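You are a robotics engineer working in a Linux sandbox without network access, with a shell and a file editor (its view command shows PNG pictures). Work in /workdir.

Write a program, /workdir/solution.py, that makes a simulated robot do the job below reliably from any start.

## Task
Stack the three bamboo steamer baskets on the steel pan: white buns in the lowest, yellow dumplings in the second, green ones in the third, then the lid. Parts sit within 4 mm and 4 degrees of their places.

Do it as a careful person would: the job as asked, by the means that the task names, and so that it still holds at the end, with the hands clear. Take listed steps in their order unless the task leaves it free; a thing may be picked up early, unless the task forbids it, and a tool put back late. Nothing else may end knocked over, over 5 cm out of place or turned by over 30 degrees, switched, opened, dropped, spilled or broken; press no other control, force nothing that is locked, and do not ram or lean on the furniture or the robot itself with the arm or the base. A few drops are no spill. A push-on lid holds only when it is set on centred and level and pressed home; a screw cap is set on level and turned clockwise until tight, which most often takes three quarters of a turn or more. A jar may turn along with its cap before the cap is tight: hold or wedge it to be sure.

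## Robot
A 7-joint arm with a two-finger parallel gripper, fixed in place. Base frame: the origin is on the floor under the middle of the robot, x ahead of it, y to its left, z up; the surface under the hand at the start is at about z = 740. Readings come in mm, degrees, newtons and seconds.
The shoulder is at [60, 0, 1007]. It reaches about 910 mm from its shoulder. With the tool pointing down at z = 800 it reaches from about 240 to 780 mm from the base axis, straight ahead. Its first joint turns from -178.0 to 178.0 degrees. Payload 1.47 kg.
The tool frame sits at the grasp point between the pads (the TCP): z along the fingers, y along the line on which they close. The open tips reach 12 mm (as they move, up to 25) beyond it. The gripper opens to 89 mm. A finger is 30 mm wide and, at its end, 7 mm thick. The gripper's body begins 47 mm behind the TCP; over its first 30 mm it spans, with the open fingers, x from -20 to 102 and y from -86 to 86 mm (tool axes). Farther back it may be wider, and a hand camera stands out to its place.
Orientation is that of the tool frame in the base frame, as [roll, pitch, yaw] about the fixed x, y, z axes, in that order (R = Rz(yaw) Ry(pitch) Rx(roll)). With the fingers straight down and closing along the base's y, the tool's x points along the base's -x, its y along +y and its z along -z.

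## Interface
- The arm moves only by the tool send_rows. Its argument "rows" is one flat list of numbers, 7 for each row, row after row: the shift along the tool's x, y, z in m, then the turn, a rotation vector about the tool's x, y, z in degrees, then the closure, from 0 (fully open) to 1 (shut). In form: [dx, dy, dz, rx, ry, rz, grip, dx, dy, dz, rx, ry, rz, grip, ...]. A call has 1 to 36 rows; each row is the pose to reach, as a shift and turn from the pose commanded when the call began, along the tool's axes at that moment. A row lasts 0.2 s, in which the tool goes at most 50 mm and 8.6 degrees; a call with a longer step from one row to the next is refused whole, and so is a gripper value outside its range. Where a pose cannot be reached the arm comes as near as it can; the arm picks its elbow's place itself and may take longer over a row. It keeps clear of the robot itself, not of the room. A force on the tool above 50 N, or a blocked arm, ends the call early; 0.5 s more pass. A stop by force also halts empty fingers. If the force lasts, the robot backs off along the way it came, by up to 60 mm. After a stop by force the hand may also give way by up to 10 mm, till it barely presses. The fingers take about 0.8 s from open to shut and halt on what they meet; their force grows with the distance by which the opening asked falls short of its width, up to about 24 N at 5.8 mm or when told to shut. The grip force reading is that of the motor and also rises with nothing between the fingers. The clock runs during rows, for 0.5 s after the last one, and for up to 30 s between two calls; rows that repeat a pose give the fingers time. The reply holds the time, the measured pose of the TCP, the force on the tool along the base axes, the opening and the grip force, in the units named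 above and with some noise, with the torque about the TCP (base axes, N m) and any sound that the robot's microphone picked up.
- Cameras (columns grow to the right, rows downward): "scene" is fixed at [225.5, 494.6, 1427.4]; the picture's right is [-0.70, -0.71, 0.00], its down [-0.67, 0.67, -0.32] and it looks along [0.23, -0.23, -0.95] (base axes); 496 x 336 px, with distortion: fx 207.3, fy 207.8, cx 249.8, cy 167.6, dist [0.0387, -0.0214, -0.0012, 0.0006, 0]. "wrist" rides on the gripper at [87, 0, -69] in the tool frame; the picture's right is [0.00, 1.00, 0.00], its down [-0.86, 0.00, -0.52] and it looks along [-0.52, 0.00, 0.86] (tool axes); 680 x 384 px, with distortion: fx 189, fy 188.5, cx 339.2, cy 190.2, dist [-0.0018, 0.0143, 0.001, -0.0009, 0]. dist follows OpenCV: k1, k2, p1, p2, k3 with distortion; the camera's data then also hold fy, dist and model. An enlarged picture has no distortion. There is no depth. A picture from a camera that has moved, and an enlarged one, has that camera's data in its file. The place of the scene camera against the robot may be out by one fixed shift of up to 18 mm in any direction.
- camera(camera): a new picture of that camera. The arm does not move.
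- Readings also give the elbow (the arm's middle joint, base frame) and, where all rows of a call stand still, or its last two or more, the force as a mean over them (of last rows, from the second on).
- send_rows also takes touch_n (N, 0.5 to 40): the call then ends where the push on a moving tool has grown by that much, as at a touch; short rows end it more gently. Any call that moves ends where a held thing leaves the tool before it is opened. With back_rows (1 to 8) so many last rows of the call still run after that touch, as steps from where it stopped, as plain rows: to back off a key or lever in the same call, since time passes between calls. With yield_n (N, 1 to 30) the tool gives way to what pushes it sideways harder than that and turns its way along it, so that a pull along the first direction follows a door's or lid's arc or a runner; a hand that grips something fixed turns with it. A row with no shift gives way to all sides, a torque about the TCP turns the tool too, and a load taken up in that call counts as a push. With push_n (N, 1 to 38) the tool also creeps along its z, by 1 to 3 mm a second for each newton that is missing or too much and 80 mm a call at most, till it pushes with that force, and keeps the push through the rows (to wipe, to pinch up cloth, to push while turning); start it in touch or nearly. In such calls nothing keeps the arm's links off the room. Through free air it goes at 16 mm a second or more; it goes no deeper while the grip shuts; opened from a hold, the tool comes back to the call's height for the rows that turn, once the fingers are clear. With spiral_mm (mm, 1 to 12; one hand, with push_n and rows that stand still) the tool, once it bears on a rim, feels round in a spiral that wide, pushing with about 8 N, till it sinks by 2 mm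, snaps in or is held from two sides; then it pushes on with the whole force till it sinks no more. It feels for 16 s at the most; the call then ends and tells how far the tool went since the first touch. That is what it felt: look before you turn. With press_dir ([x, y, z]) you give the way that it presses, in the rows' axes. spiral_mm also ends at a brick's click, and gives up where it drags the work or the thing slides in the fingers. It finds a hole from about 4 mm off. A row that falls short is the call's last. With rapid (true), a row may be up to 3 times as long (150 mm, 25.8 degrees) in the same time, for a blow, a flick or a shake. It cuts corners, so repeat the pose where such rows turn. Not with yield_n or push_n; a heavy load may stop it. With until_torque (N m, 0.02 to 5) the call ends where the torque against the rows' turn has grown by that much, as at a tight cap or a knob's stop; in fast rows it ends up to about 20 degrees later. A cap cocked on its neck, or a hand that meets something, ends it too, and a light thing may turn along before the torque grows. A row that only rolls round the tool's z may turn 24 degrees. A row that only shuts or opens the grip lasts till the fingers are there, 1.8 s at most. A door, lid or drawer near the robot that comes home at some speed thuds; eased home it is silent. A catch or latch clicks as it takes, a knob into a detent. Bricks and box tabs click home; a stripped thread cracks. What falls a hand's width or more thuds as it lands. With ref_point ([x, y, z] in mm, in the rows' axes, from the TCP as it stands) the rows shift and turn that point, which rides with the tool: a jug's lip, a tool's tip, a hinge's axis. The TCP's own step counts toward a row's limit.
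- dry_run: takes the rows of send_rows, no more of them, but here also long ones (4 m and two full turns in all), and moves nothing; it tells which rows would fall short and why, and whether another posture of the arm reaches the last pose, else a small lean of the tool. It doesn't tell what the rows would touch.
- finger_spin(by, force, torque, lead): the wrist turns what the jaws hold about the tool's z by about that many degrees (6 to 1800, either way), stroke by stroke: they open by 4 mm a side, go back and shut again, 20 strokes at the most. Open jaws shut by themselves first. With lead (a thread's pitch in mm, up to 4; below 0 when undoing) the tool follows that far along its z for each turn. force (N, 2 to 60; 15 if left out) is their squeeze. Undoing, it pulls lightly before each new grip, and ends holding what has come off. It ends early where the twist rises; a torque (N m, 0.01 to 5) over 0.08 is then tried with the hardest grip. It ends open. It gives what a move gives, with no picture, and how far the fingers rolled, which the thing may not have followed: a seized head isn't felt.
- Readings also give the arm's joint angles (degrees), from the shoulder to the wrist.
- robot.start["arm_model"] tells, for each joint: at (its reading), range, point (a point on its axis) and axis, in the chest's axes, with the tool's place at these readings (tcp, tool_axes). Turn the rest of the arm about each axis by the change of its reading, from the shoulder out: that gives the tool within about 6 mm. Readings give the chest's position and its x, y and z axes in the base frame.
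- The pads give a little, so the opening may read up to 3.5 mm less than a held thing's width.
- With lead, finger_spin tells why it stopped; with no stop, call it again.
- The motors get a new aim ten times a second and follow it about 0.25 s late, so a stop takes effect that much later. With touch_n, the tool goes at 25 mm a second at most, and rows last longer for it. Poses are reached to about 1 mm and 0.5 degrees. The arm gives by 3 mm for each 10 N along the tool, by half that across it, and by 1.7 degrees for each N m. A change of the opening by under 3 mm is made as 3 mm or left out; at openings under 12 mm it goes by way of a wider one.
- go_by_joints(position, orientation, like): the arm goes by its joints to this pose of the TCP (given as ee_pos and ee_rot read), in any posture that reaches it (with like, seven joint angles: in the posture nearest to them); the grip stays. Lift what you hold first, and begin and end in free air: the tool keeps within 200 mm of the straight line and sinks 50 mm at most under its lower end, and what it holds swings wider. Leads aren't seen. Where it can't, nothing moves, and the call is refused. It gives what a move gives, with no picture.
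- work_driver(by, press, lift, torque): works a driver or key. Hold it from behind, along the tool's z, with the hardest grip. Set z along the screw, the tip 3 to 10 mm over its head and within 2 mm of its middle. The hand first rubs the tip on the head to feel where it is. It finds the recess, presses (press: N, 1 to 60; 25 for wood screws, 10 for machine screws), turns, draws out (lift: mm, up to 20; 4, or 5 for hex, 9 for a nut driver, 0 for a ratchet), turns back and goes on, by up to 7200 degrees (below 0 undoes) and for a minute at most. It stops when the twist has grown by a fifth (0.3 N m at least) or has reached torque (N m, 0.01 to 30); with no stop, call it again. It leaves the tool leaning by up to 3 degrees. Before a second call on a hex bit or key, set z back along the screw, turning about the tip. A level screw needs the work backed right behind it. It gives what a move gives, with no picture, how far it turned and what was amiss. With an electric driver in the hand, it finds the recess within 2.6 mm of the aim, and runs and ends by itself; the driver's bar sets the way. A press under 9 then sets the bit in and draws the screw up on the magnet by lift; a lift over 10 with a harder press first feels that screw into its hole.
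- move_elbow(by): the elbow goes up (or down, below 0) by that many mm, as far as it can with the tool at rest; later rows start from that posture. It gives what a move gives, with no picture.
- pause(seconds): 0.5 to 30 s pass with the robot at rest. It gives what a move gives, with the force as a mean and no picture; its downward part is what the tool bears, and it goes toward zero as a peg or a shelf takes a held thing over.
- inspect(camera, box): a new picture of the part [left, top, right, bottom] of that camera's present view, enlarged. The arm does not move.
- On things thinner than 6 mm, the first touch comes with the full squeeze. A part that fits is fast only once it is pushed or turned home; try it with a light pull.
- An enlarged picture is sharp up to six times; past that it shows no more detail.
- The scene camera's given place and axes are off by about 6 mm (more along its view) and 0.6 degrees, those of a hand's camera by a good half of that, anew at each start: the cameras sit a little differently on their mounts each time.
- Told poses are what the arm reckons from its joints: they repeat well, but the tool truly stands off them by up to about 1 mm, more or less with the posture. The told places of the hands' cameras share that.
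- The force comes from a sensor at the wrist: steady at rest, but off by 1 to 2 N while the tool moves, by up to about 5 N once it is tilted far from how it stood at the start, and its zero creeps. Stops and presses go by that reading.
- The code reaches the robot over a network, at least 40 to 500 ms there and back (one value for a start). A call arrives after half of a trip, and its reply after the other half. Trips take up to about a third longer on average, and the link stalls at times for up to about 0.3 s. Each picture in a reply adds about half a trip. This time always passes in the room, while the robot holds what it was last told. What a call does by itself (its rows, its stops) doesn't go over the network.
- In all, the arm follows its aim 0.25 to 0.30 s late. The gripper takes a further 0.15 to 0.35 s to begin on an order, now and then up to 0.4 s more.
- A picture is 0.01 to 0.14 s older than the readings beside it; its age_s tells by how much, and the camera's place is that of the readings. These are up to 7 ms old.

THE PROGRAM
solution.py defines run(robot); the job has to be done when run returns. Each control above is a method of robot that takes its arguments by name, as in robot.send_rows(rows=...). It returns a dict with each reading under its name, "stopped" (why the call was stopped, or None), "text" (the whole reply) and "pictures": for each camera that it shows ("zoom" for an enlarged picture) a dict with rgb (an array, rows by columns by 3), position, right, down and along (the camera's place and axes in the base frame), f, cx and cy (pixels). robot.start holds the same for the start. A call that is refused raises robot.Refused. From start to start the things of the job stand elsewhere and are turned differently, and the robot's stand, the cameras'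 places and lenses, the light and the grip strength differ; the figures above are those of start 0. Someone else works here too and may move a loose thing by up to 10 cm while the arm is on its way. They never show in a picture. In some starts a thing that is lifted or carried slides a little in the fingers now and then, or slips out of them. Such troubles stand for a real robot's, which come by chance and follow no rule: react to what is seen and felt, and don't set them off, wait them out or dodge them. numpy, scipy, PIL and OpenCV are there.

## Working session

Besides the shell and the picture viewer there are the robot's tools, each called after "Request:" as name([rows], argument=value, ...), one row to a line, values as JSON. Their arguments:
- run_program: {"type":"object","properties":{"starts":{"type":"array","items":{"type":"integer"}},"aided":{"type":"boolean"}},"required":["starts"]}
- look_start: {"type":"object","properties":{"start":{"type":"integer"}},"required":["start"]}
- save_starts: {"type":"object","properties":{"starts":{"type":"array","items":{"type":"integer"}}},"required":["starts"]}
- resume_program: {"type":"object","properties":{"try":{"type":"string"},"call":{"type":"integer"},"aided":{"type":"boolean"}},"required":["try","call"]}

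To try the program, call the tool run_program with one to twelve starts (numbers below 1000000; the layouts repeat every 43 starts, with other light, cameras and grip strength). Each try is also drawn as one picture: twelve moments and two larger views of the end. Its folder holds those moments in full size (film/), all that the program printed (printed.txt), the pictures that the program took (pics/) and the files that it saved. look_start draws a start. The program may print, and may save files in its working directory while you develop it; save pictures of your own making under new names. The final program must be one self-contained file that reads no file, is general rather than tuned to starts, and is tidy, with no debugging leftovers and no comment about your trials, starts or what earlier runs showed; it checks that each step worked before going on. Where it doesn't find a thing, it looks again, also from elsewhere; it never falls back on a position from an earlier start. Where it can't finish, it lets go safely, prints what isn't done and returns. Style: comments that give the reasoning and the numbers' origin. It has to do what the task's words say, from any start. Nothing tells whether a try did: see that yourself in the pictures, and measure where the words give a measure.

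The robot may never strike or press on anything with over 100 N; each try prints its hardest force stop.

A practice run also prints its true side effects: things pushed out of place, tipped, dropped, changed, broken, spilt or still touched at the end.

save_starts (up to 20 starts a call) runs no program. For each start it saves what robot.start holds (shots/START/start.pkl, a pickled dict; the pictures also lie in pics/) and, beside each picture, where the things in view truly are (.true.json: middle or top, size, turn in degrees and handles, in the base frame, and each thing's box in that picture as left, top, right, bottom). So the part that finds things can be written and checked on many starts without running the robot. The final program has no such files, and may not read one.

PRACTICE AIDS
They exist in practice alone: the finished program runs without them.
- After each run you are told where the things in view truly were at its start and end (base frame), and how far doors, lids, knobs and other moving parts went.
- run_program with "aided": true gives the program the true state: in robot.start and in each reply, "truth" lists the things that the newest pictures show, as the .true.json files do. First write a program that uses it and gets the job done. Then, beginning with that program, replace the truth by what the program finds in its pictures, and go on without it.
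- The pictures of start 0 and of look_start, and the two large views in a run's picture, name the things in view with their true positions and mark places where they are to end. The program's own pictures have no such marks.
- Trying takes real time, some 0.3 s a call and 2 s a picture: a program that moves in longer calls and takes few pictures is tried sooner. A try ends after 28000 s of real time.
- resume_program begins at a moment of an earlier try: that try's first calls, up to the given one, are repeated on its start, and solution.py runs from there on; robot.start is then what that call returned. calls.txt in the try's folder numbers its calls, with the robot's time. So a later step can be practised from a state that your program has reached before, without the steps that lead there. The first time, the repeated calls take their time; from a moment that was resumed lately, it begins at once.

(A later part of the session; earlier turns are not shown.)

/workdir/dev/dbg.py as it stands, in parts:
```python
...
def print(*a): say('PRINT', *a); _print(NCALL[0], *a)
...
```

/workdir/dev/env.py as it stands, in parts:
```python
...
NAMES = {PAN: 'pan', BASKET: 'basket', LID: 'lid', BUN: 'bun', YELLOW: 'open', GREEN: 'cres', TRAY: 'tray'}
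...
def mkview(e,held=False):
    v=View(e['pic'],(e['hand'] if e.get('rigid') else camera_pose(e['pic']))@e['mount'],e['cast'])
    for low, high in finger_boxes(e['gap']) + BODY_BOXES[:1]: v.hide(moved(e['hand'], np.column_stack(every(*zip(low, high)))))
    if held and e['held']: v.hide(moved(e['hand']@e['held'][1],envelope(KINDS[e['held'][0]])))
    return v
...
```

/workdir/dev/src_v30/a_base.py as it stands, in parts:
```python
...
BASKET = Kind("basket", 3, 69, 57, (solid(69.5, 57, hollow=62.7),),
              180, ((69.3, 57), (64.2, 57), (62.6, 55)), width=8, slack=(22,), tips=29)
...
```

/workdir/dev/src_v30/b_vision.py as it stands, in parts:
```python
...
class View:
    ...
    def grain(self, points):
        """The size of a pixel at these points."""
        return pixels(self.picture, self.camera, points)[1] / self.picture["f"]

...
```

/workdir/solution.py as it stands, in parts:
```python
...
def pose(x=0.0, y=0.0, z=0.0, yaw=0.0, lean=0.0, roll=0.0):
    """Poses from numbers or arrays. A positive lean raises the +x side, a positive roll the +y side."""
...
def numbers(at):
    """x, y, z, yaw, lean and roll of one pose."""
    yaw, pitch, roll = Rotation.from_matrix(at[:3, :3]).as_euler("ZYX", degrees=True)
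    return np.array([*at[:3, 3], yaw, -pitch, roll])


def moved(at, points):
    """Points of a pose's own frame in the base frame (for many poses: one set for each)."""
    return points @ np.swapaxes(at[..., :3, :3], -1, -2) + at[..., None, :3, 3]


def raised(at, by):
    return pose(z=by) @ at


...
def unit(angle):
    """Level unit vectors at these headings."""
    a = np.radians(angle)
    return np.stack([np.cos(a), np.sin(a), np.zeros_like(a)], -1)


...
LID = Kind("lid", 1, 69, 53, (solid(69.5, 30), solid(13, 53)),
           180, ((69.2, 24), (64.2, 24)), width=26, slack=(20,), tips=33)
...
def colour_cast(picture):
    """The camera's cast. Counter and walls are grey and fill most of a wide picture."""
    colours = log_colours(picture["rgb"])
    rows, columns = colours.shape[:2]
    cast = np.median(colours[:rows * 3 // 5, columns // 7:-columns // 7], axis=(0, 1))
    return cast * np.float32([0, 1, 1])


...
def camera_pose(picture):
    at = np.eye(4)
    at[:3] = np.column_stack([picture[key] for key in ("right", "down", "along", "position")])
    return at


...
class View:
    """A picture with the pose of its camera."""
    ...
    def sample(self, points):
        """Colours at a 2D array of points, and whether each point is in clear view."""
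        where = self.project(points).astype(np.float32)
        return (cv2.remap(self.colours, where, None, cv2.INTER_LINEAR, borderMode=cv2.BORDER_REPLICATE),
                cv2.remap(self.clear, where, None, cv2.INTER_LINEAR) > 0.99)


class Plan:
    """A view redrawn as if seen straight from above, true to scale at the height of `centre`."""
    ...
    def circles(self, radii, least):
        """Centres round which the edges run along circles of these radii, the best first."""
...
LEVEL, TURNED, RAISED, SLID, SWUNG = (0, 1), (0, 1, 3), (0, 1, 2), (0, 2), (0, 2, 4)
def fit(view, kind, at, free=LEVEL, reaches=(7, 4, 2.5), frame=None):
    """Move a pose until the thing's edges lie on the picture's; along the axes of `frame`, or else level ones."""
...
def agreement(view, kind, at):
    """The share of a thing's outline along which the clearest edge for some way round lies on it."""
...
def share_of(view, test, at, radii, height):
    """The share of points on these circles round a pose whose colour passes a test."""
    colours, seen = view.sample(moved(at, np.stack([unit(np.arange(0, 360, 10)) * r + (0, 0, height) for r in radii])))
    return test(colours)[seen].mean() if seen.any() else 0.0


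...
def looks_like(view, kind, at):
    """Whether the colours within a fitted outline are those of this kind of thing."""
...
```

View /workdir/dev/z.png

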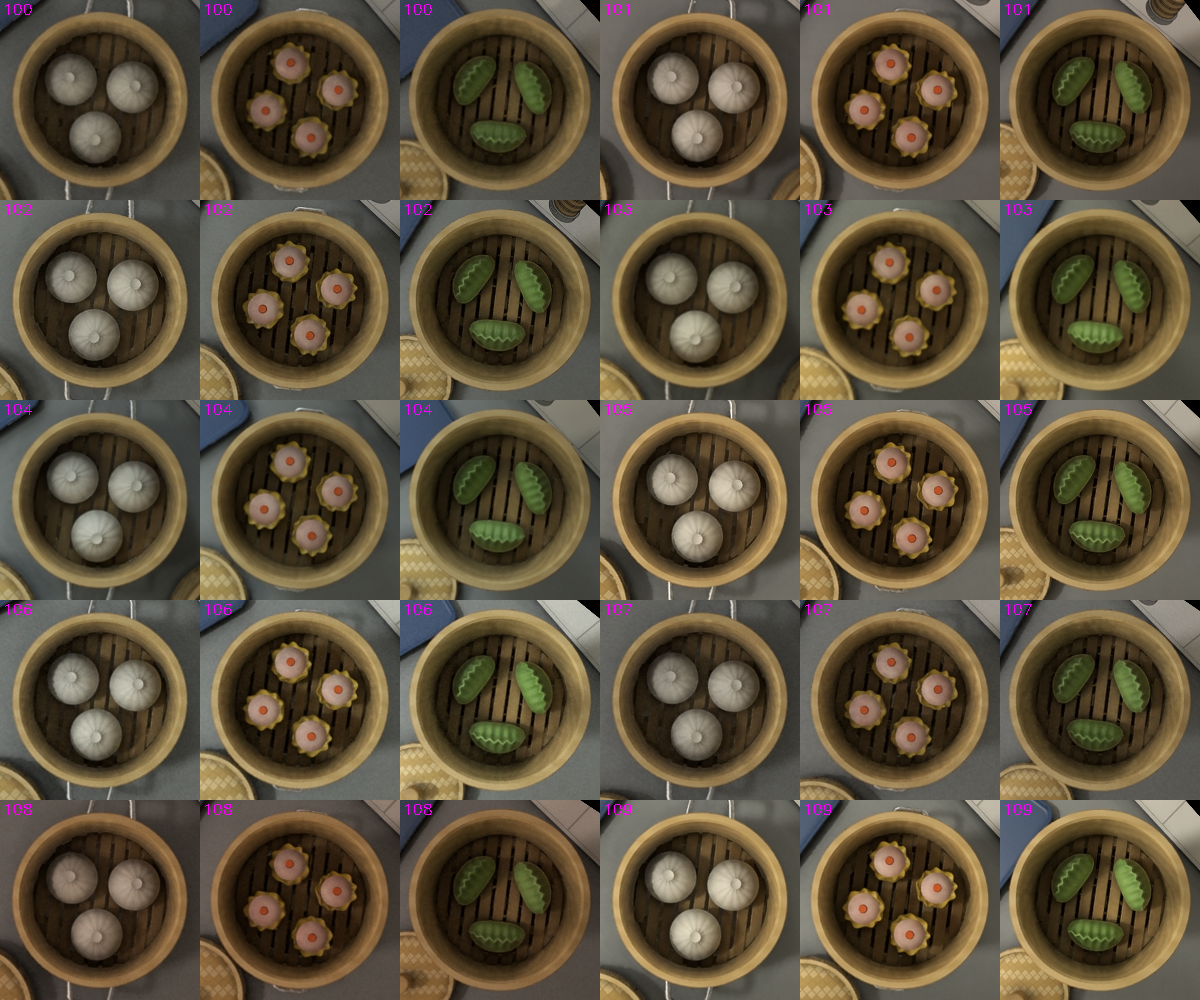

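View /workdir/runs/067_start107/film.png

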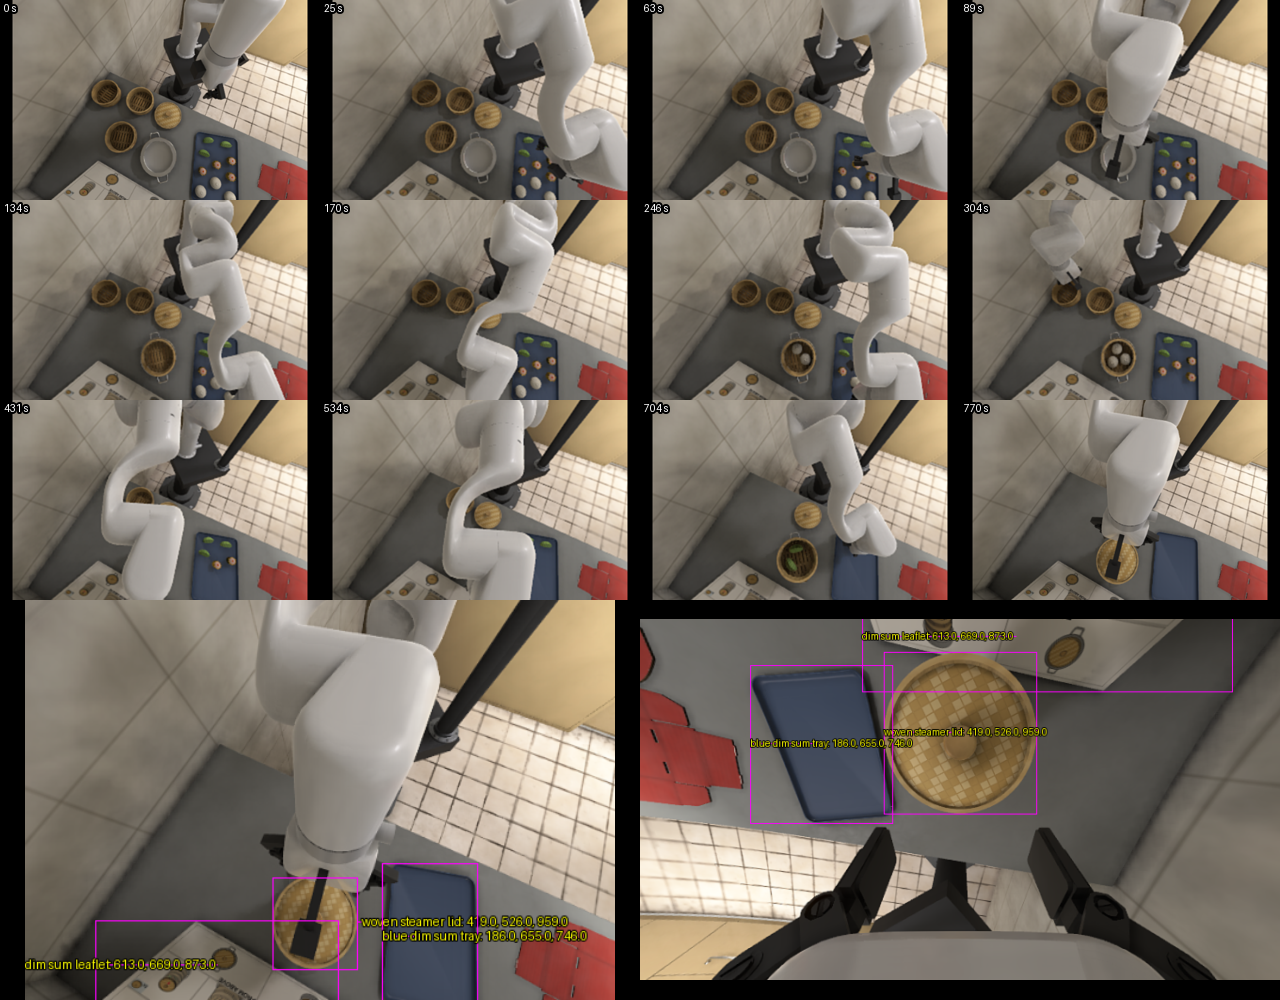

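Request:
run_program(starts=[110,111,112,113,114,115,116,117,118,119,120])

```text
start 110: the program ran to its end; ended at 785 s after 341 calls; force stops 0; side effects: none; picture: runs/068_start110/film.png
truly, at the start (base frame, mm): steel steamer pan middle [454.0, 489.0, 767.0], turned -7.0 degrees; bamboo basket middle [458.0, 245.0, 768.0], turned -45.0 degrees; pork bun middle [293.0, 722.0, 759.0], turned -57.0 degrees; pork bun middle [377.0, 632.0, 759.0], turned -45.0 degrees; pork bun middle [304.0, 648.0, 759.0], turned -33.0 degrees; bamboo basket middle [592.0, 358.0, 768.0], turned -20.0 degrees; open dumpling middle [234.0, 668.0, 760.0], turned -57.0 degrees; open dumpling middle [319.0, 577.0, 760.0], turned -45.0 degrees; open dumpling middle [185.0, 625.0, 760.0], turned -33.0 degrees; open dumpling middle [250.0, 597.0, 760.0], turned -21.0 degrees; bamboo basket middle [649.0, 153.0, 768.0], turned 138.0 degrees; crescent dumpling middle [258.0, 530.0, 758.0], turned -57.0 degrees; crescent dumpling middle [148.0, 563.0, 758.0], turned -45.0 degrees; crescent dumpling middle [203.0, 499.0, 758.0], turned -33.0 degrees; woven steamer lid middle [321.0, 363.0, 766.0], turned 129.0 degrees; blue dim sum tray middle [258.0, 605.0, 746.0], turned -47.0 degrees
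truly, at the end (base frame, mm): steel steamer pan middle [454.0, 489.0, 767.0], turned -7.0 degrees; bamboo basket middle [453.0, 491.0, 912.0], turned -7.0 degrees; bamboo basket middle [453.0, 490.0, 814.0], turned -7.0 degrees; bamboo basket middle [453.0, 490.0, 863.0], turned 173.0 degrees; woven steamer lid middle [454.0, 490.0, 959.0], turned 173.0 degrees; dim sum leaflet middle [623.0, 659.0, 873.0], turned -47.0 degrees; blue dim sum tray middle [258.0, 605.0, 746.0], turned -47.0 degrees
Done: the steamer is stacked and closed.

start 111: the program ran to its end; ended at 773 s after 378 calls; force stops 0; side effects: none; picture: runs/068_start111/film.png
truly, at the start (base frame, mm): steel steamer pan middle [454.0, 489.0, 767.0], turned -7.0 degrees; bamboo basket middle [458.0, 245.0, 768.0], turned -45.0 degrees; pork bun middle [234.0, 726.0, 759.0], turned -39.0 degrees; pork bun middle [342.0, 666.0, 759.0], turned -27.0 degrees; pork bun middle [267.0, 659.0, 759.0], turned -15.0 degrees; bamboo basket middle [604.0, 368.0, 768.0], turned -30.0 degrees; open dumpling middle [195.0, 656.0, 760.0], turned -39.0 degrees; open dumpling middle [303.0, 596.0, 760.0], turned -27.0 degrees; open dumpling middle [162.0, 601.0, 760.0], turned -15.0 degrees; open dumpling middle [231.0, 594.0, 760.0], turned -3.0 degrees; bamboo basket middle [649.0, 131.0, 768.0], turned 85.0 degrees; crescent dumpling middle [260.0, 533.0, 758.0], turned -39.0 degrees; crescent dumpling middle [145.0, 531.0, 758.0], turned -27.0 degrees; crescent dumpling middle [217.0, 486.0, 758.0], turned -15.0 degrees; woven steamer lid middle [330.0, 366.0, 766.0], turned 135.0 degrees; blue dim sum tray middle [237.0, 605.0, 746.0], turned -29.0 degrees
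truly, at the end (base frame, mm): steel steamer pan middle [454.0, 489.0, 767.0], turned -7.0 degrees; bamboo basket middle [453.0, 491.0, 912.0], turned -8.0 degrees; bamboo basket middle [453.0, 489.0, 814.0], turned -7.0 degrees; bamboo basket middle [453.0, 490.0, 863.0], turned 172.0 degrees; woven steamer lid middle [454.0, 491.0, 959.0], turned 172.0 degrees; dim sum leaflet middle [653.0, 657.0, 873.0], turned -44.0 degrees; blue dim sum tray middle [237.0, 605.0, 746.0], turned -29.0 degrees
white bun: it is no longer where it was; trying again
Done: the steamer is stacked and closed.

start 112: the program ran to its end; ended at 754 s after 361 calls; force stops 0; side effects: none; picture: runs/068_start112/film.png
truly, at the start (base frame, mm): steel steamer pan middle [454.0, 489.0, 767.0], turned -7.0 degrees; bamboo basket middle [467.0, 227.0, 768.0], turned -44.0 degrees; pork bun middle [289.0, 722.0, 759.0], turned -68.0 degrees; pork bun middle [354.0, 616.0, 759.0], turned -56.0 degrees; pork bun middle [285.0, 647.0, 759.0], turned -44.0 degrees; bamboo basket middle [592.0, 358.0, 768.0], turned -20.0 degrees; open dumpling middle [221.0, 680.0, 760.0], turned -68.0 degrees; open dumpling middle [286.0, 575.0, 760.0], turned -56.0 degrees; open dumpling middle [164.0, 648.0, 760.0], turned -44.0 degrees; open dumpling middle [222.0, 608.0, 760.0], turned -32.0 degrees; bamboo basket middle [709.0, 187.0, 768.0], turned 91.0 degrees; crescent dumpling middle [217.0, 541.0, 758.0], turned -68.0 degrees; crescent dumpling middle [115.0, 595.0, 758.0], turned -56.0 degrees; crescent dumpling middle [157.0, 521.0, 758.0], turned -44.0 degrees; woven steamer lid middle [328.0, 354.0, 766.0], turned 130.0 degrees; dim sum leaflet middle [647.0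, 624.0, 873.0], turned -46.0 degrees
truly, at the end (base frame, mm): steel steamer pan middle [454.0, 489.0, 767.0], turned -7.0 degrees; bamboo basket middle [455.0, 491.0, 912.0], turned -8.0 degrees; bamboo basket middle [454.0, 489.0, 863.0], turned -6.0 degrees; bamboo basket middle [454.0, 489.0, 814.0], turned 171.0 degrees; woven steamer lid middle [455.0, 492.0, 959.0], turned 173.0 degrees; dim sum leaflet middle [647.0, 624.0, 873.0], turned -46.0 degrees; blue dim sum tray middle [232.0, 614.0, 746.0], turned -58.0 degrees
Done: the steamer is stacked and closed.

start 113: the program ran to its end; ended at 876 s after 407 calls; force stops 0; side effects: none; picture: runs/068_start113/film.png
truly, at the start (base frame, mm): steel steamer pan middle [419.0, 525.0, 767.0], turned -7.0 degrees; bamboo basket middle [396.0, 273.0, 768.0], turned -46.0 degrees; pork bun middle [240.0, 753.0, 759.0], turned -68.0 degrees; pork bun middle [306.0, 648.0, 759.0], turned -56.0 degrees; pork bun middle [236.0, 678.0, 759.0], turned -44.0 degrees; bamboo basket middle [556.0, 394.0, 768.0], turned -20.0 degrees; open dumpling middle [172.0, 711.0, 760.0], turned -68.0 degrees; open dumpling middle [238.0, 606.0, 760.0], turned -56.0 degrees; open dumpling middle [116.0, 678.0, 760.0], turned -44.0 degrees; open dumpling middle [174.0, 639.0, 760.0], turned -32.0 degrees; bamboo basket middle [596.0, 220.0, 768.0], turned 9.0 degrees; crescent dumpling middle [170.0, 571.0, 758.0], turned -68.0 degrees; crescent dumpling middle [68.0, 625.0, 758.0], turned -56.0 degrees; crescent dumpling middle [109.0, 551.0, 758.0], turned -44.0 degrees; woven steamer lid middle [281.0, 400.0, 766.0], turned 136.0 degrees; blue dim sum tray middle [184.0, 645.0, 746.0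], turned -58.0 degrees
truly, at the end (base frame, mm): steel steamer pan middle [419.0, 525.0, 767.0], turned -7.0 degrees; bamboo basket middle [418.0, 527.0, 912.0], turned -8.0 degrees; bamboo basket middle [418.0, 525.0, 814.0], turned -7.0 degrees; bamboo basket middle [418.0, 526.0, 863.0], turned -8.0 degrees; woven steamer lid middle [418.0, 526.0, 959.0], turned 173.0 degrees; dim sum leaflet middle [560.0, 736.0, 873.0], turned -46.0 degrees; blue dim sum tray middle [184.0, 645.0, 746.0], turned -58.0 degrees
truly, parts that move: red gift box right lid wing turns from 90 (shut) to 0 (open) degrees: 0 at the start, 0 to 0 on the way, 0 at the end
green dumpling: the fingers did not close on it; trying again
Done: the steamer is stacked and closed.

start 114: the program ran to its end; ended at 778 s after 341 calls; force stops 0; side effects: none; picture: runs/068_start114/film.png
truly, at the start (base frame, mm): steel steamer pan middle [454.0, 489.0, 767.0], turned -7.0 degrees; bamboo basket middle [423.0, 240.0, 768.0], turned -43.0 degrees; pork bun middle [210.0, 722.0, 759.0], turned -43.0 degrees; pork bun middle [314.0, 655.0, 759.0], turned -31.0 degrees; pork bun middle [239.0, 652.0, 759.0], turned -19.0 degrees; bamboo basket middle [570.0, 327.0, 768.0], turned -35.0 degrees; open dumpling middle [167.0, 655.0, 760.0], turned -43.0 degrees; open dumpling middle [271.0, 588.0, 760.0], turned -31.0 degrees; open dumpling middle [129.0, 602.0, 760.0], turned -19.0 degrees; open dumpling middle [198.0, 590.0, 760.0], turned -7.0 degrees; bamboo basket middle [694.0, 170.0, 768.0], turned 45.0 degrees; crescent dumpling middle [223.0, 528.0, 758.0], turned -43.0 degrees; crescent dumpling middle [108.0, 533.0, 758.0], turned -31.0 degrees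; crescent dumpling middle [177.0, 484.0, 758.0], turned -19.0 degrees; woven steamer lid middle [312.0, 381.0, 766.0], turned 134.0 degrees
truly, at the end (base frame, mm): steel steamer pan middle [454.0, 489.0, 767.0], turned -7.0 degrees; woven steamer lid middle [455.0, 489.0, 959.0], turned 172.0 degrees; dim sum leaflet middle [687.0, 599.0, 873.0], turned -47.0 degrees; blue dim sum tray middle [205.0, 600.0, 746.0], turned -33.0 degrees
Done: the steamer is stacked and closed.

start 115: the program ran to its end; ended at 729 s after 341 calls; force stops 0; side effects: none; picture: runs/068_start115/film.png
truly, at the start (base frame, mm): steel steamer pan middle [489.0, 454.0, 767.0], turned -7.0 degrees; bamboo basket middle [506.0, 181.0, 768.0], turned -46.0 degrees; pork bun middle [287.0, 701.0, 759.0], turned -43.0 degrees; pork bun middle [391.0, 634.0, 759.0], turned -31.0 degrees; pork bun middle [315.0, 631.0, 759.0], turned -19.0 degrees; bamboo basket middle [627.0, 323.0, 768.0], turned -20.0 degrees; open dumpling middle [243.0, 634.0, 760.0], turned -43.0 degrees; open dumpling middle [348.0, 567.0, 760.0], turned -31.0 degrees; open dumpling middle [206.0, 580.0, 760.0], turned -19.0 degrees; open dumpling middle [275.0, 569.0, 760.0], turned -7.0 degrees; bamboo basket middle [725.0, 142.0, 768.0], turned 50.0 degrees; crescent dumpling middle [300.0, 506.0, 758.0], turned -43.0 degrees; crescent dumpling middle [185.0, 512.0, 758.0], turned -31.0 degrees; crescent dumpling middle [254.0, 462.0, 758.0], turned -19.0 degrees; woven steamer lid middle [360.0, 318.0, 766.0], turned 132.0 degrees; red gift box right front ear middle [-47.0, 685.0, 741.0], turned to -0.0 degrees (shut 90.0, open 0.0)
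truly, at the end (base frame, mm): steel steamer pan middle [489.0, 454.0, 767.0], turned -7.0 degrees; bamboo basket middle [490.0, 454.0, 912.0], turned -8.0 degrees; bamboo basket middle [490.0, 454.0, 863.0], turned -6.0 degrees; bamboo basket middle [489.0, 455.0, 814.0], turned -6.0 degrees; woven steamer lid middle [491.0, 454.0, 959.0], turned 173.0 degrees; dim sum leaflet middle [688.0, 596.0, 873.0], turned -44.0 degrees; blue dim sum tray middle [282.0, 579.0, 746.0], turned -33.0 degrees
truly, parts that move: red gift box right front ear turns from 90 (shut) to 0 (open) degrees: -0 at the start, -0 to -0 on the way, -0 at the end
Done: the steamer is stacked and closed.

start 116: the program ran to its end; ended at 908 s after 388 calls; force stops 0; side effects: none; picture: runs/068_start116/film.png
truly, at the start (base frame, mm): steel steamer pan middle [525.0, 419.0, 767.0], turned -7.0 degrees; bamboo basket middle [529.0, 165.0, 768.0], turned -40.0 degrees; pork bun middle [308.0, 641.0, 759.0], turned -47.0 degrees; pork bun middle [406.0, 566.0, 759.0], turned -35.0 degrees; pork bun middle [331.0, 569.0, 759.0], turned -23.0 degrees; bamboo basket middle [663.0, 288.0, 768.0], turned -20.0 degrees; open dumpling middle [259.0, 577.0, 760.0], turned -47.0 degrees; open dumpling middle [358.0, 502.0, 760.0], turned -35.0 degrees; open dumpling middle [218.0, 527.0, 760.0], turned -23.0 degrees; open dumpling middle [286.0, 510.0, 760.0], turned -11.0 degrees; bamboo basket middle [763.0, 125.0, 768.0], turned 135.0 degrees; crescent dumpling middle [306.0, 446.0, 758.0], turned -47.0 degrees; crescent dumpling middle [192.0, 460.0, 758.0], turned -35.0 degrees; crescent dumpling middle [257.0, 406.0, 758.0], turned -23.0 degrees; woven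 steamer lid middle [397.0, 273.0, 766.0], turned 140.0 degrees; red gift box right front ear middle [-11.0, 650.0, 741.0], turned to -0.0 degrees (shut 90.0, open 0.0)
truly, at the end (base frame, mm): steel steamer pan middle [525.0, 419.0, 767.0], turned -7.0 degrees; bamboo basket middle [525.0, 419.0, 912.0], turned -7.0 degrees; bamboo basket middle [524.0, 419.0, 863.0], turned -6.0 degrees; bamboo basket middle [524.0, 421.0, 814.0], turned 173.0 degrees; woven steamer lid middle [525.0, 420.0, 959.0], turned 174.0 degrees; dim sum leaflet middle [660.0, 630.0, 873.0], turned -43.0 degrees; blue dim sum tray middle [293.0, 520.0, 746.0], turned -37.0 degrees
truly, parts that move: red gift box right front ear turns from 90 (shut) to 0 (open) degrees: -0 at the start, -0 to -0 on the way, -0 at the end
Done: the steamer is stacked and closed.

start 117: the program ran to its end; ended at 690 s after 338 calls; force stops 0; side effects: none; picture: runs/068_start117/film.png
truly, at the start (base frame, mm): steel steamer pan middle [419.0, 383.0, 767.0], turned -7.0 degrees; bamboo basket middle [427.0, 108.0, 768.0], turned -53.0 degrees; pork bun middle [166.0, 652.0, 759.0], turned -34.0 degrees; pork bun middle [279.0, 602.0, 759.0], turned -22.0 degrees; pork bun middle [205.0, 587.0, 759.0], turned -10.0 degrees; bamboo basket middle [549.0, 249.0, 768.0], turned -26.0 degrees; open dumpling middle [133.0, 579.0, 760.0], turned -34.0 degrees; open dumpling middle [247.0, 528.0, 760.0], turned -22.0 degrees; open dumpling middle [105.0, 520.0, 760.0], turned -10.0 degrees; open dumpling middle [175.0, 520.0, 760.0], turned 2.0 degrees; bamboo basket middle [645.0, 95.0, 768.0], turned -45.0 degrees; crescent dumpling middle [209.0, 462.0, 758.0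], turned -34.0 degrees; crescent dumpling middle [95.0, 449.0, 758.0], turned -22.0 degrees; crescent dumpling middle [171.0, 411.0, 758.0], turned -10.0 degrees; woven steamer lid middle [271.0, 276.0, 766.0], turned 136.0 degrees; blue dim sum tray middle [180.0, 531.0, 746.0], turned -24.0 degrees
truly, at the end (base frame, mm): steel steamer pan middle [419.0, 383.0, 767.0], turned -7.0 degrees; bamboo basket middle [421.0, 383.0, 912.0], turned -8.0 degrees; bamboo basket middle [419.0, 384.0, 863.0], turned -7.0 degrees; bamboo basket middle [419.0, 384.0, 814.0], turned -7.0 degrees; woven steamer lid middle [420.0, 382.0, 959.0], turned 173.0 degrees; dim sum leaflet middle [566.0, 573.0, 873.0], turned -44.0 degrees; blue dim sum tray middle [180.0, 531.0, 746.0], turned -24.0 degrees
Done: the steamer is stacked and closed.

start 118: the program ran to its end; ended at 766 s after 398 calls; force stops 0; side effects: none; picture: runs/068_start118/film.png
truly, at the start (base frame, mm): steel steamer pan middle [348.0, 454.0, 767.0], turned -7.0 degrees; bamboo basket middle [352.0, 185.0, 768.0], turned -47.0 degrees; pork bun middle [139.0, 674.0, 759.0], turned -54.0 degrees; pork bun middle [228.0, 588.0, 759.0], turned -42.0 degrees; pork bun middle [154.0, 600.0, 759.0], turned -30.0 degrees; bamboo basket middle [486.0, 323.0, 768.0], turned -20.0 degrees; open dumpling middle [84.0, 617.0, 760.0], turned -54.0 degrees; open dumpling middle [172.0, 531.0, 760.0], turned -42.0 degrees; open dumpling middle [37.0, 572.0, 760.0], turned -30.0 degrees; open dumpling middle [102.0, 547.0, 760.0], turned -18.0 degrees; bamboo basket middle [590.0, 155.0, 768.0], turned 136.0 degrees; crescent dumpling middle [114.0, 481.0, 758.0], turned -54.0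 degrees; crescent dumpling middle [2.0, 509.0, 758.0], turned -42.0 degrees; crescent dumpling middle [60.0, 447.0, 758.0], turned -30.0 degrees; woven steamer lid middle [215.0, 305.0, 766.0], turned 134.0 degrees
truly, at the end (base frame, mm): steel steamer pan middle [348.0, 454.0, 767.0], turned -7.0 degrees; bamboo basket middle [347.0, 454.0, 912.0], turned -7.0 degrees; bamboo basket middle [349.0, 454.0, 863.0], turned -5.0 degrees; bamboo basket middle [347.0, 454.0, 814.0], turned 174.0 degrees; woven steamer lid middle [348.0, 454.0, 959.0], turned 174.0 degrees
Stopped: the stack is not to be seen. Not done: lid.

start 119: the program ran to its end; ended at 828 s after 399 calls; force stops 0; side effects: none; picture: runs/068_start119/film.png
truly, at the start (base frame, mm): steel steamer pan middle [560.0, 454.0, 767.0], turned -7.0 degrees; bamboo basket middle [576.0, 161.0, 768.0], turned -43.0 degrees; pork bun middle [356.0, 678.0, 759.0], turned -49.0 degrees; pork bun middle [451.0, 599.0, 759.0], turned -37.0 degrees; pork bun middle [376.0, 605.0, 759.0], turned -25.0 degrees; bamboo basket middle [712.0, 329.0, 768.0], turned -11.0 degrees; open dumpling middle [305.0, 616.0, 760.0], turned -49.0 degrees; open dumpling middle [400.0, 537.0, 760.0], turned -37.0 degrees; open dumpling middle [262.0, 567.0, 760.0], turned -25.0 degrees; open dumpling middle [329.0, 548.0, 760.0], turned -13.0 degrees; bamboo basket middle [743.0, 70.0, 768.0], turned 33.0 degrees; crescent dumpling middle [346.0, 483.0, 758.0], turned -49.0 degrees; crescent dumpling middle [233.0, 501.0, 758.0], turned -37.0 degrees; crescent dumpling middle [296.0, 444.0, 758.0], turned -25.0 degrees; woven steamer lid middle [440.0, 307.0, 766.0], turned 133.0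 degrees; blue dim sum tray middle [337.0, 557.0, 746.0], turned -39.0 degrees
truly, at the end (base frame, mm): steel steamer pan middle [560.0, 454.0, 767.0], turned -7.0 degrees; bamboo basket middle [561.0, 455.0, 912.0], turned -7.0 degrees; bamboo basket middle [561.0, 453.0, 814.0], turned -7.0 degrees; bamboo basket middle [561.0, 454.0, 863.0], turned 172.0 degrees; woven steamer lid middle [561.0, 455.0, 959.0], turned 173.0 degrees; blue dim sum tray middle [337.0, 557.0, 746.0], turned -39.0 degrees; dim sum leaflet middle [768.0, 605.0, 873.0], turned -43.0 degrees
Done: the steamer is stacked and closed.

start 120: the program ran to its end; ended at 799 s after 364 calls; force stops 0; side effects: none; picture: runs/068_start120/film.png
truly, at the start (base frame, mm): steel steamer pan middle [560.0, 383.0, 767.0], turned -7.0 degrees; bamboo basket middle [564.0, 139.0, 768.0], turned -45.0 degrees; pork bun middle [392.0, 625.0, 759.0], turned -77.0 degrees; pork bun middle [441.0, 512.0, 759.0], turned -65.0 degrees; pork bun middle [377.0, 552.0, 759.0], turned -53.0 degrees; bamboo basket middle [698.0, 252.0, 768.0], turned -20.0 degrees; open dumpling middle [318.0, 594.0, 760.0], turned -77.0 degrees; open dumpling middle [367.0, 480.0, 760.0], turned -65.0 degrees; open dumpling middle [258.0, 570.0, 760.0], turned -53.0 degrees; open dumpling middle [309.0, 522.0, 760.0], turned -41.0 degrees; bamboo basket middle [740.0, 88.0, 768.0], turned 5.0 degrees; crescent dumpling middle [294.0, 456.0, 758.0], turned -77.0 degrees; crescent dumpling middle [202.0, 525.0, 758.0], turned -65.0 degrees; crescent dumpling middle [232.0, 445.0, 758.0], turned -53.0 degrees; woven steamer lid middle [441.0, 243.0, 766.0], turned 134.0 degrees; blue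 dim sum tray middle [320.0, 527.0, 746.0], turned -67.0 degrees
truly, at the end (base frame, mm): steel steamer pan middle [560.0, 383.0, 767.0], turned -7.0 degrees; bamboo basket middle [561.0, 383.0, 912.0], turned -8.0 degrees; bamboo basket middle [561.0, 383.0, 814.0], turned -7.0 degrees; bamboo basket middle [560.0, 384.0, 863.0], turned -8.0 degrees; woven steamer lid middle [560.0, 384.0, 959.0], turned 174.0 degrees; dim sum leaflet middle [726.0, 560.0, 873.0], turned -50.0 degrees; blue dim sum tray middle [320.0, 527.0, 746.0], turned -67.0 degrees
Done: the steamer is stacked and closed.
```

```bash
cd /workdir && tail -45 runs/068_start118/calls.txt | tr '\n' ';'; ls runs/068_start118/pics | grep png | tail -22 | tr '\n' ' '; python3 - <<'E'
import glob,numpy as np
from PIL import Image,ImageDraw
fs=sorted(glob.glob('/workdir/runs/068_start118/pics/*.png'))[-20:]
W=Image.new('RGB',(1300,900))
for i,f in enumerate(fs):
    im=Image.open(f).convert('RGB'); im.thumbnail((260,225)); ImageDraw.Draw(im).text((2,2),f.split('/')[-1][:3],fill=(255,0,255)); W.paste(im,(260*(i%5),225*(i//5)))
W.save('/workdir/dev/z.png')
E
```

```text
354 678.7 s inspect;355 680.2 s send_rows;356 687.1 s send_rows;357 688.5 s send_rows;358 690.5 s send_rows;359 695.6 s send_rows;360 695.6 s inspect;361 697.4 s send_rows;362 697.5 s inspect;363 700.9 s send_rows;364 700.9 s inspect;365 703.9 s send_rows;366 704.0 s inspect;367 705.5 s send_rows;368 709.9 s send_rows;369 711.8 s send_rows;370 716.6 s send_rows;371 716.7 s camera;372 716.9 s inspect;373 719.0 s send_rows;374 722.5 s send_rows;375 724.2 s send_rows;376 725.8 s send_rows;377 728.8 s send_rows;378 728.9 s inspect;379 731.5 s send_rows;380 731.6 s camera;381 734.0 s send_rows;382 734.1 s camera;383 736.8 s send_rows;384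 736.9 s camera;385 739.8 s send_rows;386 739.9 s camera;387 743.6 s send_rows;388 743.6 s camera;389 747.3 s send_rows;390 747.4 s camera;391 750.4 s send_rows;392 750.5 s camera;393 754.1 s send_rows;394 754.2 s camera;395 759.0 s send_rows;396 763.6 s send_rows;397 763.7 s camera;398 765.9 s send_rows;379_zoom.png 385_zoom.png 387_zoom.png 389_zoom.png 401_zoom.png 402_zoom.png 408_zoom.png 411_zoom.png 413_zoom.png 415_zoom.png 420_wrist.png 421_zoom.png 427_zoom.png 429_wrist.png 431_wrist.png 434_wrist.png 436_wrist.png 438_wrist.png 440_wrist.png 442_wrist.png 444_wrist.png 447_wrist.png 
```

View /workdir/dev/z.png

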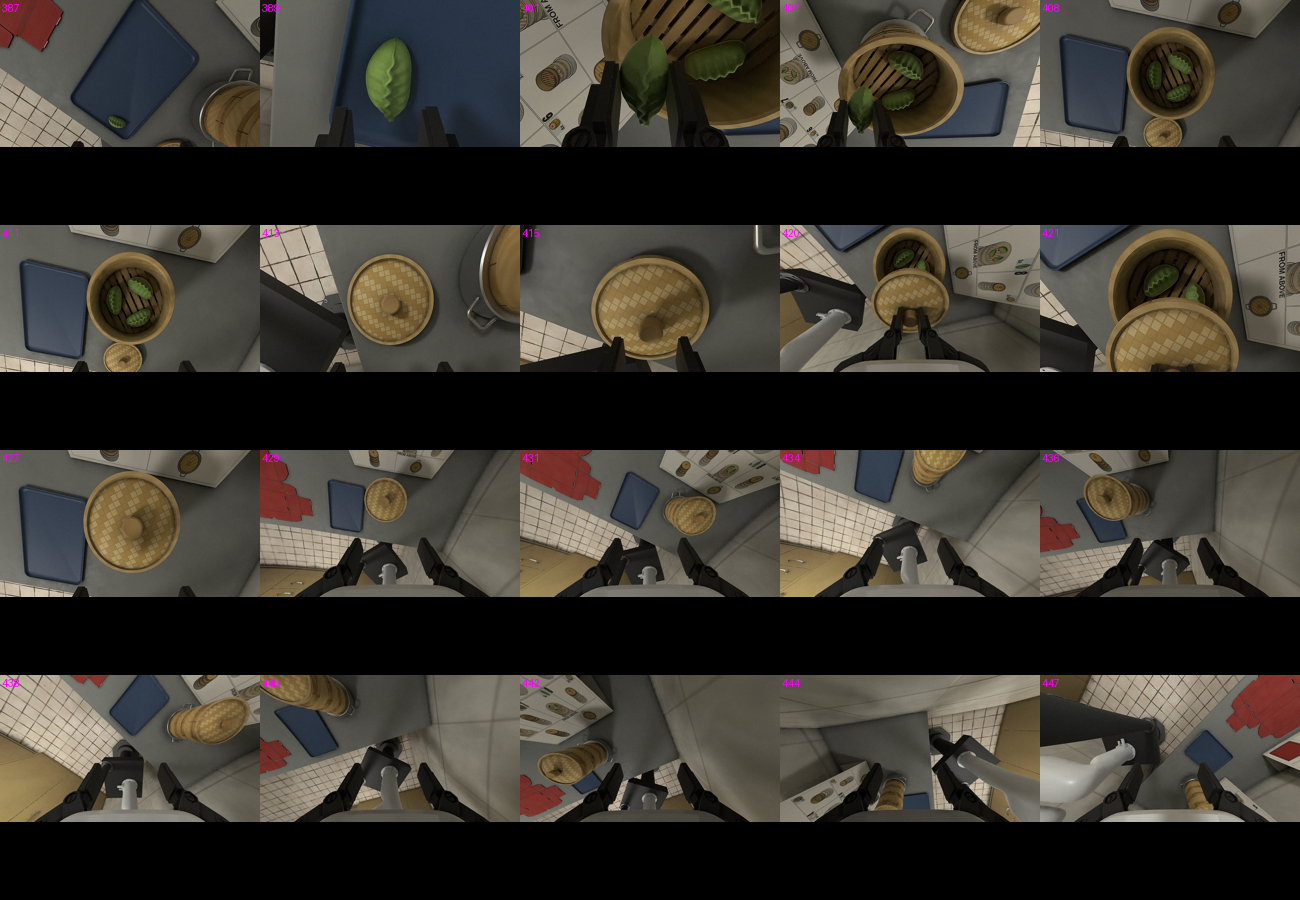

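```bash
cd /workdir && cat > dev/t50.py <<'E'
import sys,glob,json,numpy as np,cv2
from PIL import Image
exec(open('solution.py').read())
np.set_printoptions(precision=2,suppress=True,linewidth=200)
def load(j):
    p=json.load(open(j)); p={k:np.array(v) if isinstance(v,list) else v for k,v in p.items()}; p['rgb']=np.array(Image.open(j[:-5]+'.png').convert('RGB')); return p
d='runs/068_start118'; cast=colour_cast(load(sorted(glob.glob(d+'/pics/*_wrist.json'))[1]))
p=load(d+'/pics/427_zoom.json'); v=View(p,camera_pose(p),cast)
plan=Plan(v,np.array([348,454,933+24.]),100,1.0)
for c in plan.circles([69.2,64.2],0.3)[:3]:
    at=fit(v,LID,raised(pose(*c),-24),RAISED); print(numbers(at),agreement(v,LID,at),looks_like(v,LID,at),share_of(v,is_bamboo,at,(66,),24))
    rings = np.stack([unit(np.arange(0, 360, 5)) * r + (0, 0, 24) for r in (66.5, 25, 35, 45, 50)])
    colours, seen = v.sample(moved(at, rings)); print(np.median(colours[0, seen[0], 0]) - np.percentile(colours[1:, :, 0][seen[1:]], [10,20,30,40,50,60,70,80,90]))
Image.fromarray(p['rgb']).save('dev/z.png')
E
python3 dev/t50.py; cat dev/env.py; ls runs/*/log.pkl | wc -l
```

```text
[346.43 453.57 934.22   0.    -0.     0.  ] 0.9833333333333333 True 1.0
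[ 0.49  0.36  0.25  0.17  0.1   0.05 -0.01 -0.05 -0.15]
import sys,time,pickle,glob
exec(''.join(open(f'/workdir/src/{n}.py').read() for n in ('a_base','b_vision','c_arm','d_plan','e_job')))
np.set_printoptions(precision=1,suppress=True,linewidth=200)
NAMES = {PAN: 'pan', BASKET: 'basket', LID: 'lid', BUN: 'bun', YELLOW: 'open', GREEN: 'cres', TRAY: 'tray'}
KINDS={v:k for k,v in NAMES.items()}
def load(run): return pickle.load(open(glob.glob(f'/workdir/runs/{run}*')[0]+'/log.pkl','rb'))
def mkview(e,held=False):
    v=View(e['pic'],(e['hand'] if e.get('rigid') else camera_pose(e['pic']))@e['mount'],e['cast'])
    for low, high in finger_boxes(e['gap']) + BODY_BOXES[:1]: v.hide(moved(e['hand'], np.column_stack(every(*zip(low, high)))))
    if held and e['held']: v.hide(moved(e['hand']@e['held'][1],envelope(KINDS[e['held'][0]])))
    return v
def montage(ims,cols,name='/workdir/dev/z.png',w=680,h=385):
    ims=[cv2.resize(im,(w,h),interpolation=cv2.INTER_AREA) for im in ims]
    while len(ims)%cols: ims.append(0*ims[0])
    cv2.imwrite(name,np.vstack([np.hstack(ims[i:i+cols]) for i in range(0,len(ims),cols)])[...,::-1])
123
```

```bash
cd /workdir && cat > dev/t51.py <<'E'
exec(open('dev/env.py').read())
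from multiprocessing import Pool
def one(f):
    out=[]
    try: L=pickle.load(open(f,'rb'))
    except Exception: return out
    for e in L:
        if not e.get('truth') or not e.get('rigid'): continue
        who=' '.join(e['who'])
        if not any(w in who for w in ('review','scan','fetch','take','put','recover')) or 'check_hold' in who or 'notice_food' in who: continue
        v=None
        T=[t for t in e['truth'] if 'bamboo basket' in t['name'] or 'steamer lid' in t['name']]
        for t in T:
            kind=BASKET if 'basket' in t['name'] else LID; c=np.array(t['centre'],float)
            if t['tilt']>3 or any(np.linalg.norm(c[:2]-u['centre'][:2])<20 and u['centre'][2]>c[2]+10 for u in T): continue
            if e['held'] and e['held'][0]==NAMES[kind] and np.linalg.norm((e['hand']@e['held'][1])[:2,3]-c[:2])<15 and abs((e['hand']@e['held'][1])[2,3]+27-c[2])<15: continue
            v=v or mkview(e,True); at=pose(*c-(0,0,kind.height/2)); rim=kind.rings[0][1]
            rings=np.stack([unit(np.arange(0,360,5))*r+(0,0,rim) for r in (66.5,25,35,45,50,55,59)])
            col,seen=v.sample(moved(at,rings))
            if seen[0].mean()<0.3 or seen[1:].mean()<0.15 or agreement(v,kind,at)<0.55: continue
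            out.append(dict(f=f,call=e['call'],lid=kind is LID,z=c[2],who=who,col=col,seen=seen,grain=float(v.grain(at[:3,3]))))
    return out
with Pool(8) as p: R=sum(p.map(one,sorted(glob.glob('runs/*/log.pkl'))),[])
pickle.dump(R,open('dev/hollow.pkl','wb')); print(len(R),sum(r['lid'] for r in R))
E
python3 dev/t51.py && cat > dev/t52.py <<'E'
import pickle,numpy as np
np.set_printoptions(precision=2,suppress=True,linewidth=200)
R=pickle.load(open('dev/hollow.pkl','rb')); lid=np.array([r['lid'] for r in R])
def show(name,f):
    x=np.array([f(r['col'],r['seen']) for r in R]); a,b=x[lid],x[~lid]
    print('%-26s lid'%name,np.nanpercentile(a,[50,95,99,100]),' basket',np.nanpercentile(b,[0,0.3,1,5,50]))
def pc(x,q): return np.percentile(x,q) if len(x) else np.nan
for rows,nm in ((slice(1,5),'25-50'),(slice(3,6),'45-55'),(slice(4,7),'50-59'),(slice(1,7),'all')):
    for q in (20,30,40,50,60):
        for qr in (50,25):
            show(f'{nm} q{q} rim{qr}',lambda c,s: pc(c[0,s[0],0],qr)-pc(c[rows,:,0][s[rows]],q))
E
python3 dev/t52.py
```

```text
multiprocessing.pool.RemoteTraceback: 
"""
Traceback (most recent call last):
  File "/workdir/dev/t51.py", line 8, in one
    if not e.get('truth') or not e.get('rigid'): continue
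           ^^^^^
AttributeError: 'tuple' object has no attribute 'get'
"""

The above exception was the direct cause of the following exception:

Traceback (most recent call last):
  File "/workdir/dev/t51.py", line 23, in <module>
    with Pool(8) as p: R=sum(p.map(one,sorted(glob.glob('runs/*/log.pkl'))),[])
                             ~~~~~^^^^^^^^^^^^^^^^^^^^^^^^^^^^^^^^^^^^^^^^^
AttributeError: 'tuple' object has no attribute 'get'
python3.13: can't open file '/workdir/dev/t52.py': [Errno 2] No such file or directory
```

```bash
cd /workdir && sed -i "s/if not e.get('truth') or/if not isinstance(e,dict) or not e.get('truth') or/" dev/t51.py && python3 dev/t51.py; cat > dev/t52.py <<'E'
import pickle,numpy as np
np.set_printoptions(precision=2,suppress=True,linewidth=200)
R=pickle.load(open('dev/hollow.pkl','rb')); lid=np.array([r['lid'] for r in R])
def show(name,f):
    x=np.array([f(r['col'],r['seen']) for r in R]); a,b=x[lid],x[~lid]
    print('%-18s lid'%name,np.nanpercentile(a,[50,95,99,100]),' basket',np.nanpercentile(b,[0,0.3,1,5,50]))
def pc(x,q): return np.percentile(x,q) if len(x) else np.nan
if __name__=='__main__':
  for rows,nm in ((slice(1,5),'25-50'),(slice(4,7),'50-59'),(slice(1,7),'all')):
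    for q in (20,30,40,50,60):
        show(f'{nm} q{q}',lambda c,s: pc(c[0,s[0],0],50)-pc(c[rows,:,0][s[rows]],q))
E
python3 dev/t52.py
```

```text
multiprocessing.pool.RemoteTraceback: 
"""
Traceback (most recent call last):
  File "/workdir/dev/t51.py", line 9, in one
    who=' '.join(e['who'])
                 ~^^^^^^^
KeyError: 'who'
"""

The above exception was the direct cause of the following exception:

Traceback (most recent call last):
  File "/workdir/dev/t51.py", line 23, in <module>
    with Pool(8) as p: R=sum(p.map(one,sorted(glob.glob('runs/*/log.pkl'))),[])
                             ~~~~~^^^^^^^^^^^^^^^^^^^^^^^^^^^^^^^^^^^^^^^^^
KeyError: 'who'
Traceback (most recent call last):
  File "/workdir/dev/t52.py", line 3, in <module>
    R=pickle.load(open('dev/hollow.pkl','rb')); lid=np.array([r['lid'] for r in R])
                  ~~~~^^^^^^^^^^^^^^^^^^^^^^^
FileNotFoundError: [Errno 2] No such file or directory: 'dev/hollow.pkl'
```

```bash
cd /workdir && sed -i "s/e\['who'\])/e.get('who',[]))/" dev/t51.py && python3 dev/t51.py 2>&1 | tail -3; python3 dev/t52.py 2>&1 | tail -16
```

```text
9500 3232
25-50 q20          lid [0.21 0.32 0.88 1.25]  basket [0.05 0.37 0.53 0.68 1.18]
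25-50 q30          lid [0.17 0.25 0.71 1.21]  basket [-0.04  0.3   0.46  0.58  1.03]
25-50 q40          lid [0.13 0.2  0.41 1.03]  basket [-0.06  0.23  0.39  0.52  0.91]
25-50 q50          lid [0.09 0.17 0.2  0.54]  basket [-0.12  0.16  0.32  0.45  0.79]
25-50 q60          lid [0.05 0.14 0.17 0.29]  basket [-0.38  0.1   0.24  0.38  0.68]
50-59 q20          lid [0.27 0.44 0.98 1.49]  basket [0.13 0.31 0.51 0.68 1.07]
50-59 q30          lid [0.22 0.32 0.74 1.09]  basket [-0.02  0.21  0.41  0.58  0.9 ]
50-59 q40          lid [0.17 0.26 0.42 0.88]  basket [-0.22  0.13  0.32  0.49  0.8 ]
50-59 q50          lid [0.12 0.22 0.26 0.4 ]  basket [-0.31  0.07  0.23  0.4   0.71]
50-59 q60          lid [0.07 0.16 0.2  0.25]  basket [-0.38 -0.02  0.15  0.29  0.62]
all q20            lid [0.24 0.37 0.87 1.21]  basket [0.12 0.36 0.55 0.7  1.11]
all q30            lid [0.19 0.28 0.65 1.02]  basket [0.02 0.28 0.46 0.59 0.95]
all q40            lid [0.15 0.23 0.35 0.81]  basket [-0.04  0.22  0.38  0.51  0.83]
all q50            lid [0.1  0.19 0.23 0.49]  basket [-0.12  0.15  0.3   0.44  0.72]
all q60            lid [0.06 0.15 0.18 0.22]  basket [-0.19  0.06  0.23  0.36  0.63]
```

```bash
cd /workdir && cat > dev/t53.py <<'E'
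exec(open('dev/t52.py').read().split("if __name__")[0])
import collections
def stat(r,q): c,s=r['col'],r['seen']; return pc(c[0,s[0],0],50)-pc(c[1:5,:,0][s[1:5]],q)
G=collections.defaultdict(list)
for r in R:
    w=[x for x in ('review','put','take','scan','fetch','recover_stack') if x in r['who'].split()]
    on=r['z']>790
    G[(r['lid'],w[0] if w else '?',on)].append([stat(r,q) for q in (30,40,45,50)])
for k in sorted(G):
    x=np.array(G[k]); x=x[np.isfinite(x).all(1)]
    print(k,len(x),*[np.percentile(x[:,i],[95,99,100] if k[0] else [0,1,5]) for i in range(4)])
E
python3 dev/t53.py
```

```text
(False, 'fetch', np.False_) 444 [0.61 0.65 0.75] [0.54 0.58 0.64] [0.47 0.55 0.61] [0.44 0.52 0.57]
(False, 'fetch', np.True_) 9 [1.05 1.05 1.07] [0.87 0.87 0.87] [0.61 0.62 0.64] [0.36 0.37 0.4 ]
(False, 'put', np.False_) 179 [0.47 0.5  0.54] [0.41 0.43 0.46] [0.36 0.4  0.42] [0.32 0.33 0.38]
(False, 'put', np.True_) 1002 [0.66 0.77 0.86] [0.52 0.58 0.7 ] [0.47 0.53 0.64] [0.37 0.49 0.57]
(False, 'review', np.False_) 1049 [0.46 0.49 0.57] [0.4  0.43 0.51] [0.37 0.41 0.48] [0.33 0.38 0.46]
(False, 'review', np.True_) 1971 [0.71 0.89 0.96] [0.6  0.74 0.84] [0.55 0.68 0.76] [0.5  0.62 0.69]
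(False, 'scan', np.False_) 1243 [-0.04  0.27  0.47] [-0.06  0.19  0.4 ] [-0.09  0.15  0.37] [-0.12  0.08  0.33]
(False, 'scan', np.True_) 127 [0.32 0.34 0.49] [0.23 0.25 0.39] [0.19 0.21 0.35] [0.16 0.19 0.33]
(False, 'take', np.False_) 244 [0.45 0.6  0.66] [0.37 0.49 0.56] [0.34 0.45 0.51] [0.31 0.39 0.45]
(True, 'fetch', np.False_) 174 [0.23 0.25 0.26] [0.2  0.22 0.22] [0.19 0.21 0.22] [0.18 0.2  0.21]
(True, 'put', np.False_) 608 [0.67 0.89 1.  ] [0.41 0.75 0.83] [0.23 0.59 0.76] [0.18 0.42 0.54]
(True, 'review', np.False_) 1787 [0.22 0.24 0.26] [0.19 0.22 0.23] [0.18 0.2  0.22] [0.17 0.19 0.21]
(True, 'review', np.True_) 62 [0.22 0.23 0.23] [0.15 0.15 0.15] [0.12 0.13 0.13] [0.1 0.1 0.1]
(True, 'scan', np.False_) 518 [0.22 1.04 1.21] [0.19 0.23 1.03] [0.18 0.21 0.25] [0.16 0.18 0.24]
(True, 'take', np.False_) 83 [0.25 0.26 0.27] [0.19 0.23 0.24] [0.18 0.22 0.22] [0.16 0.19 0.21]
```

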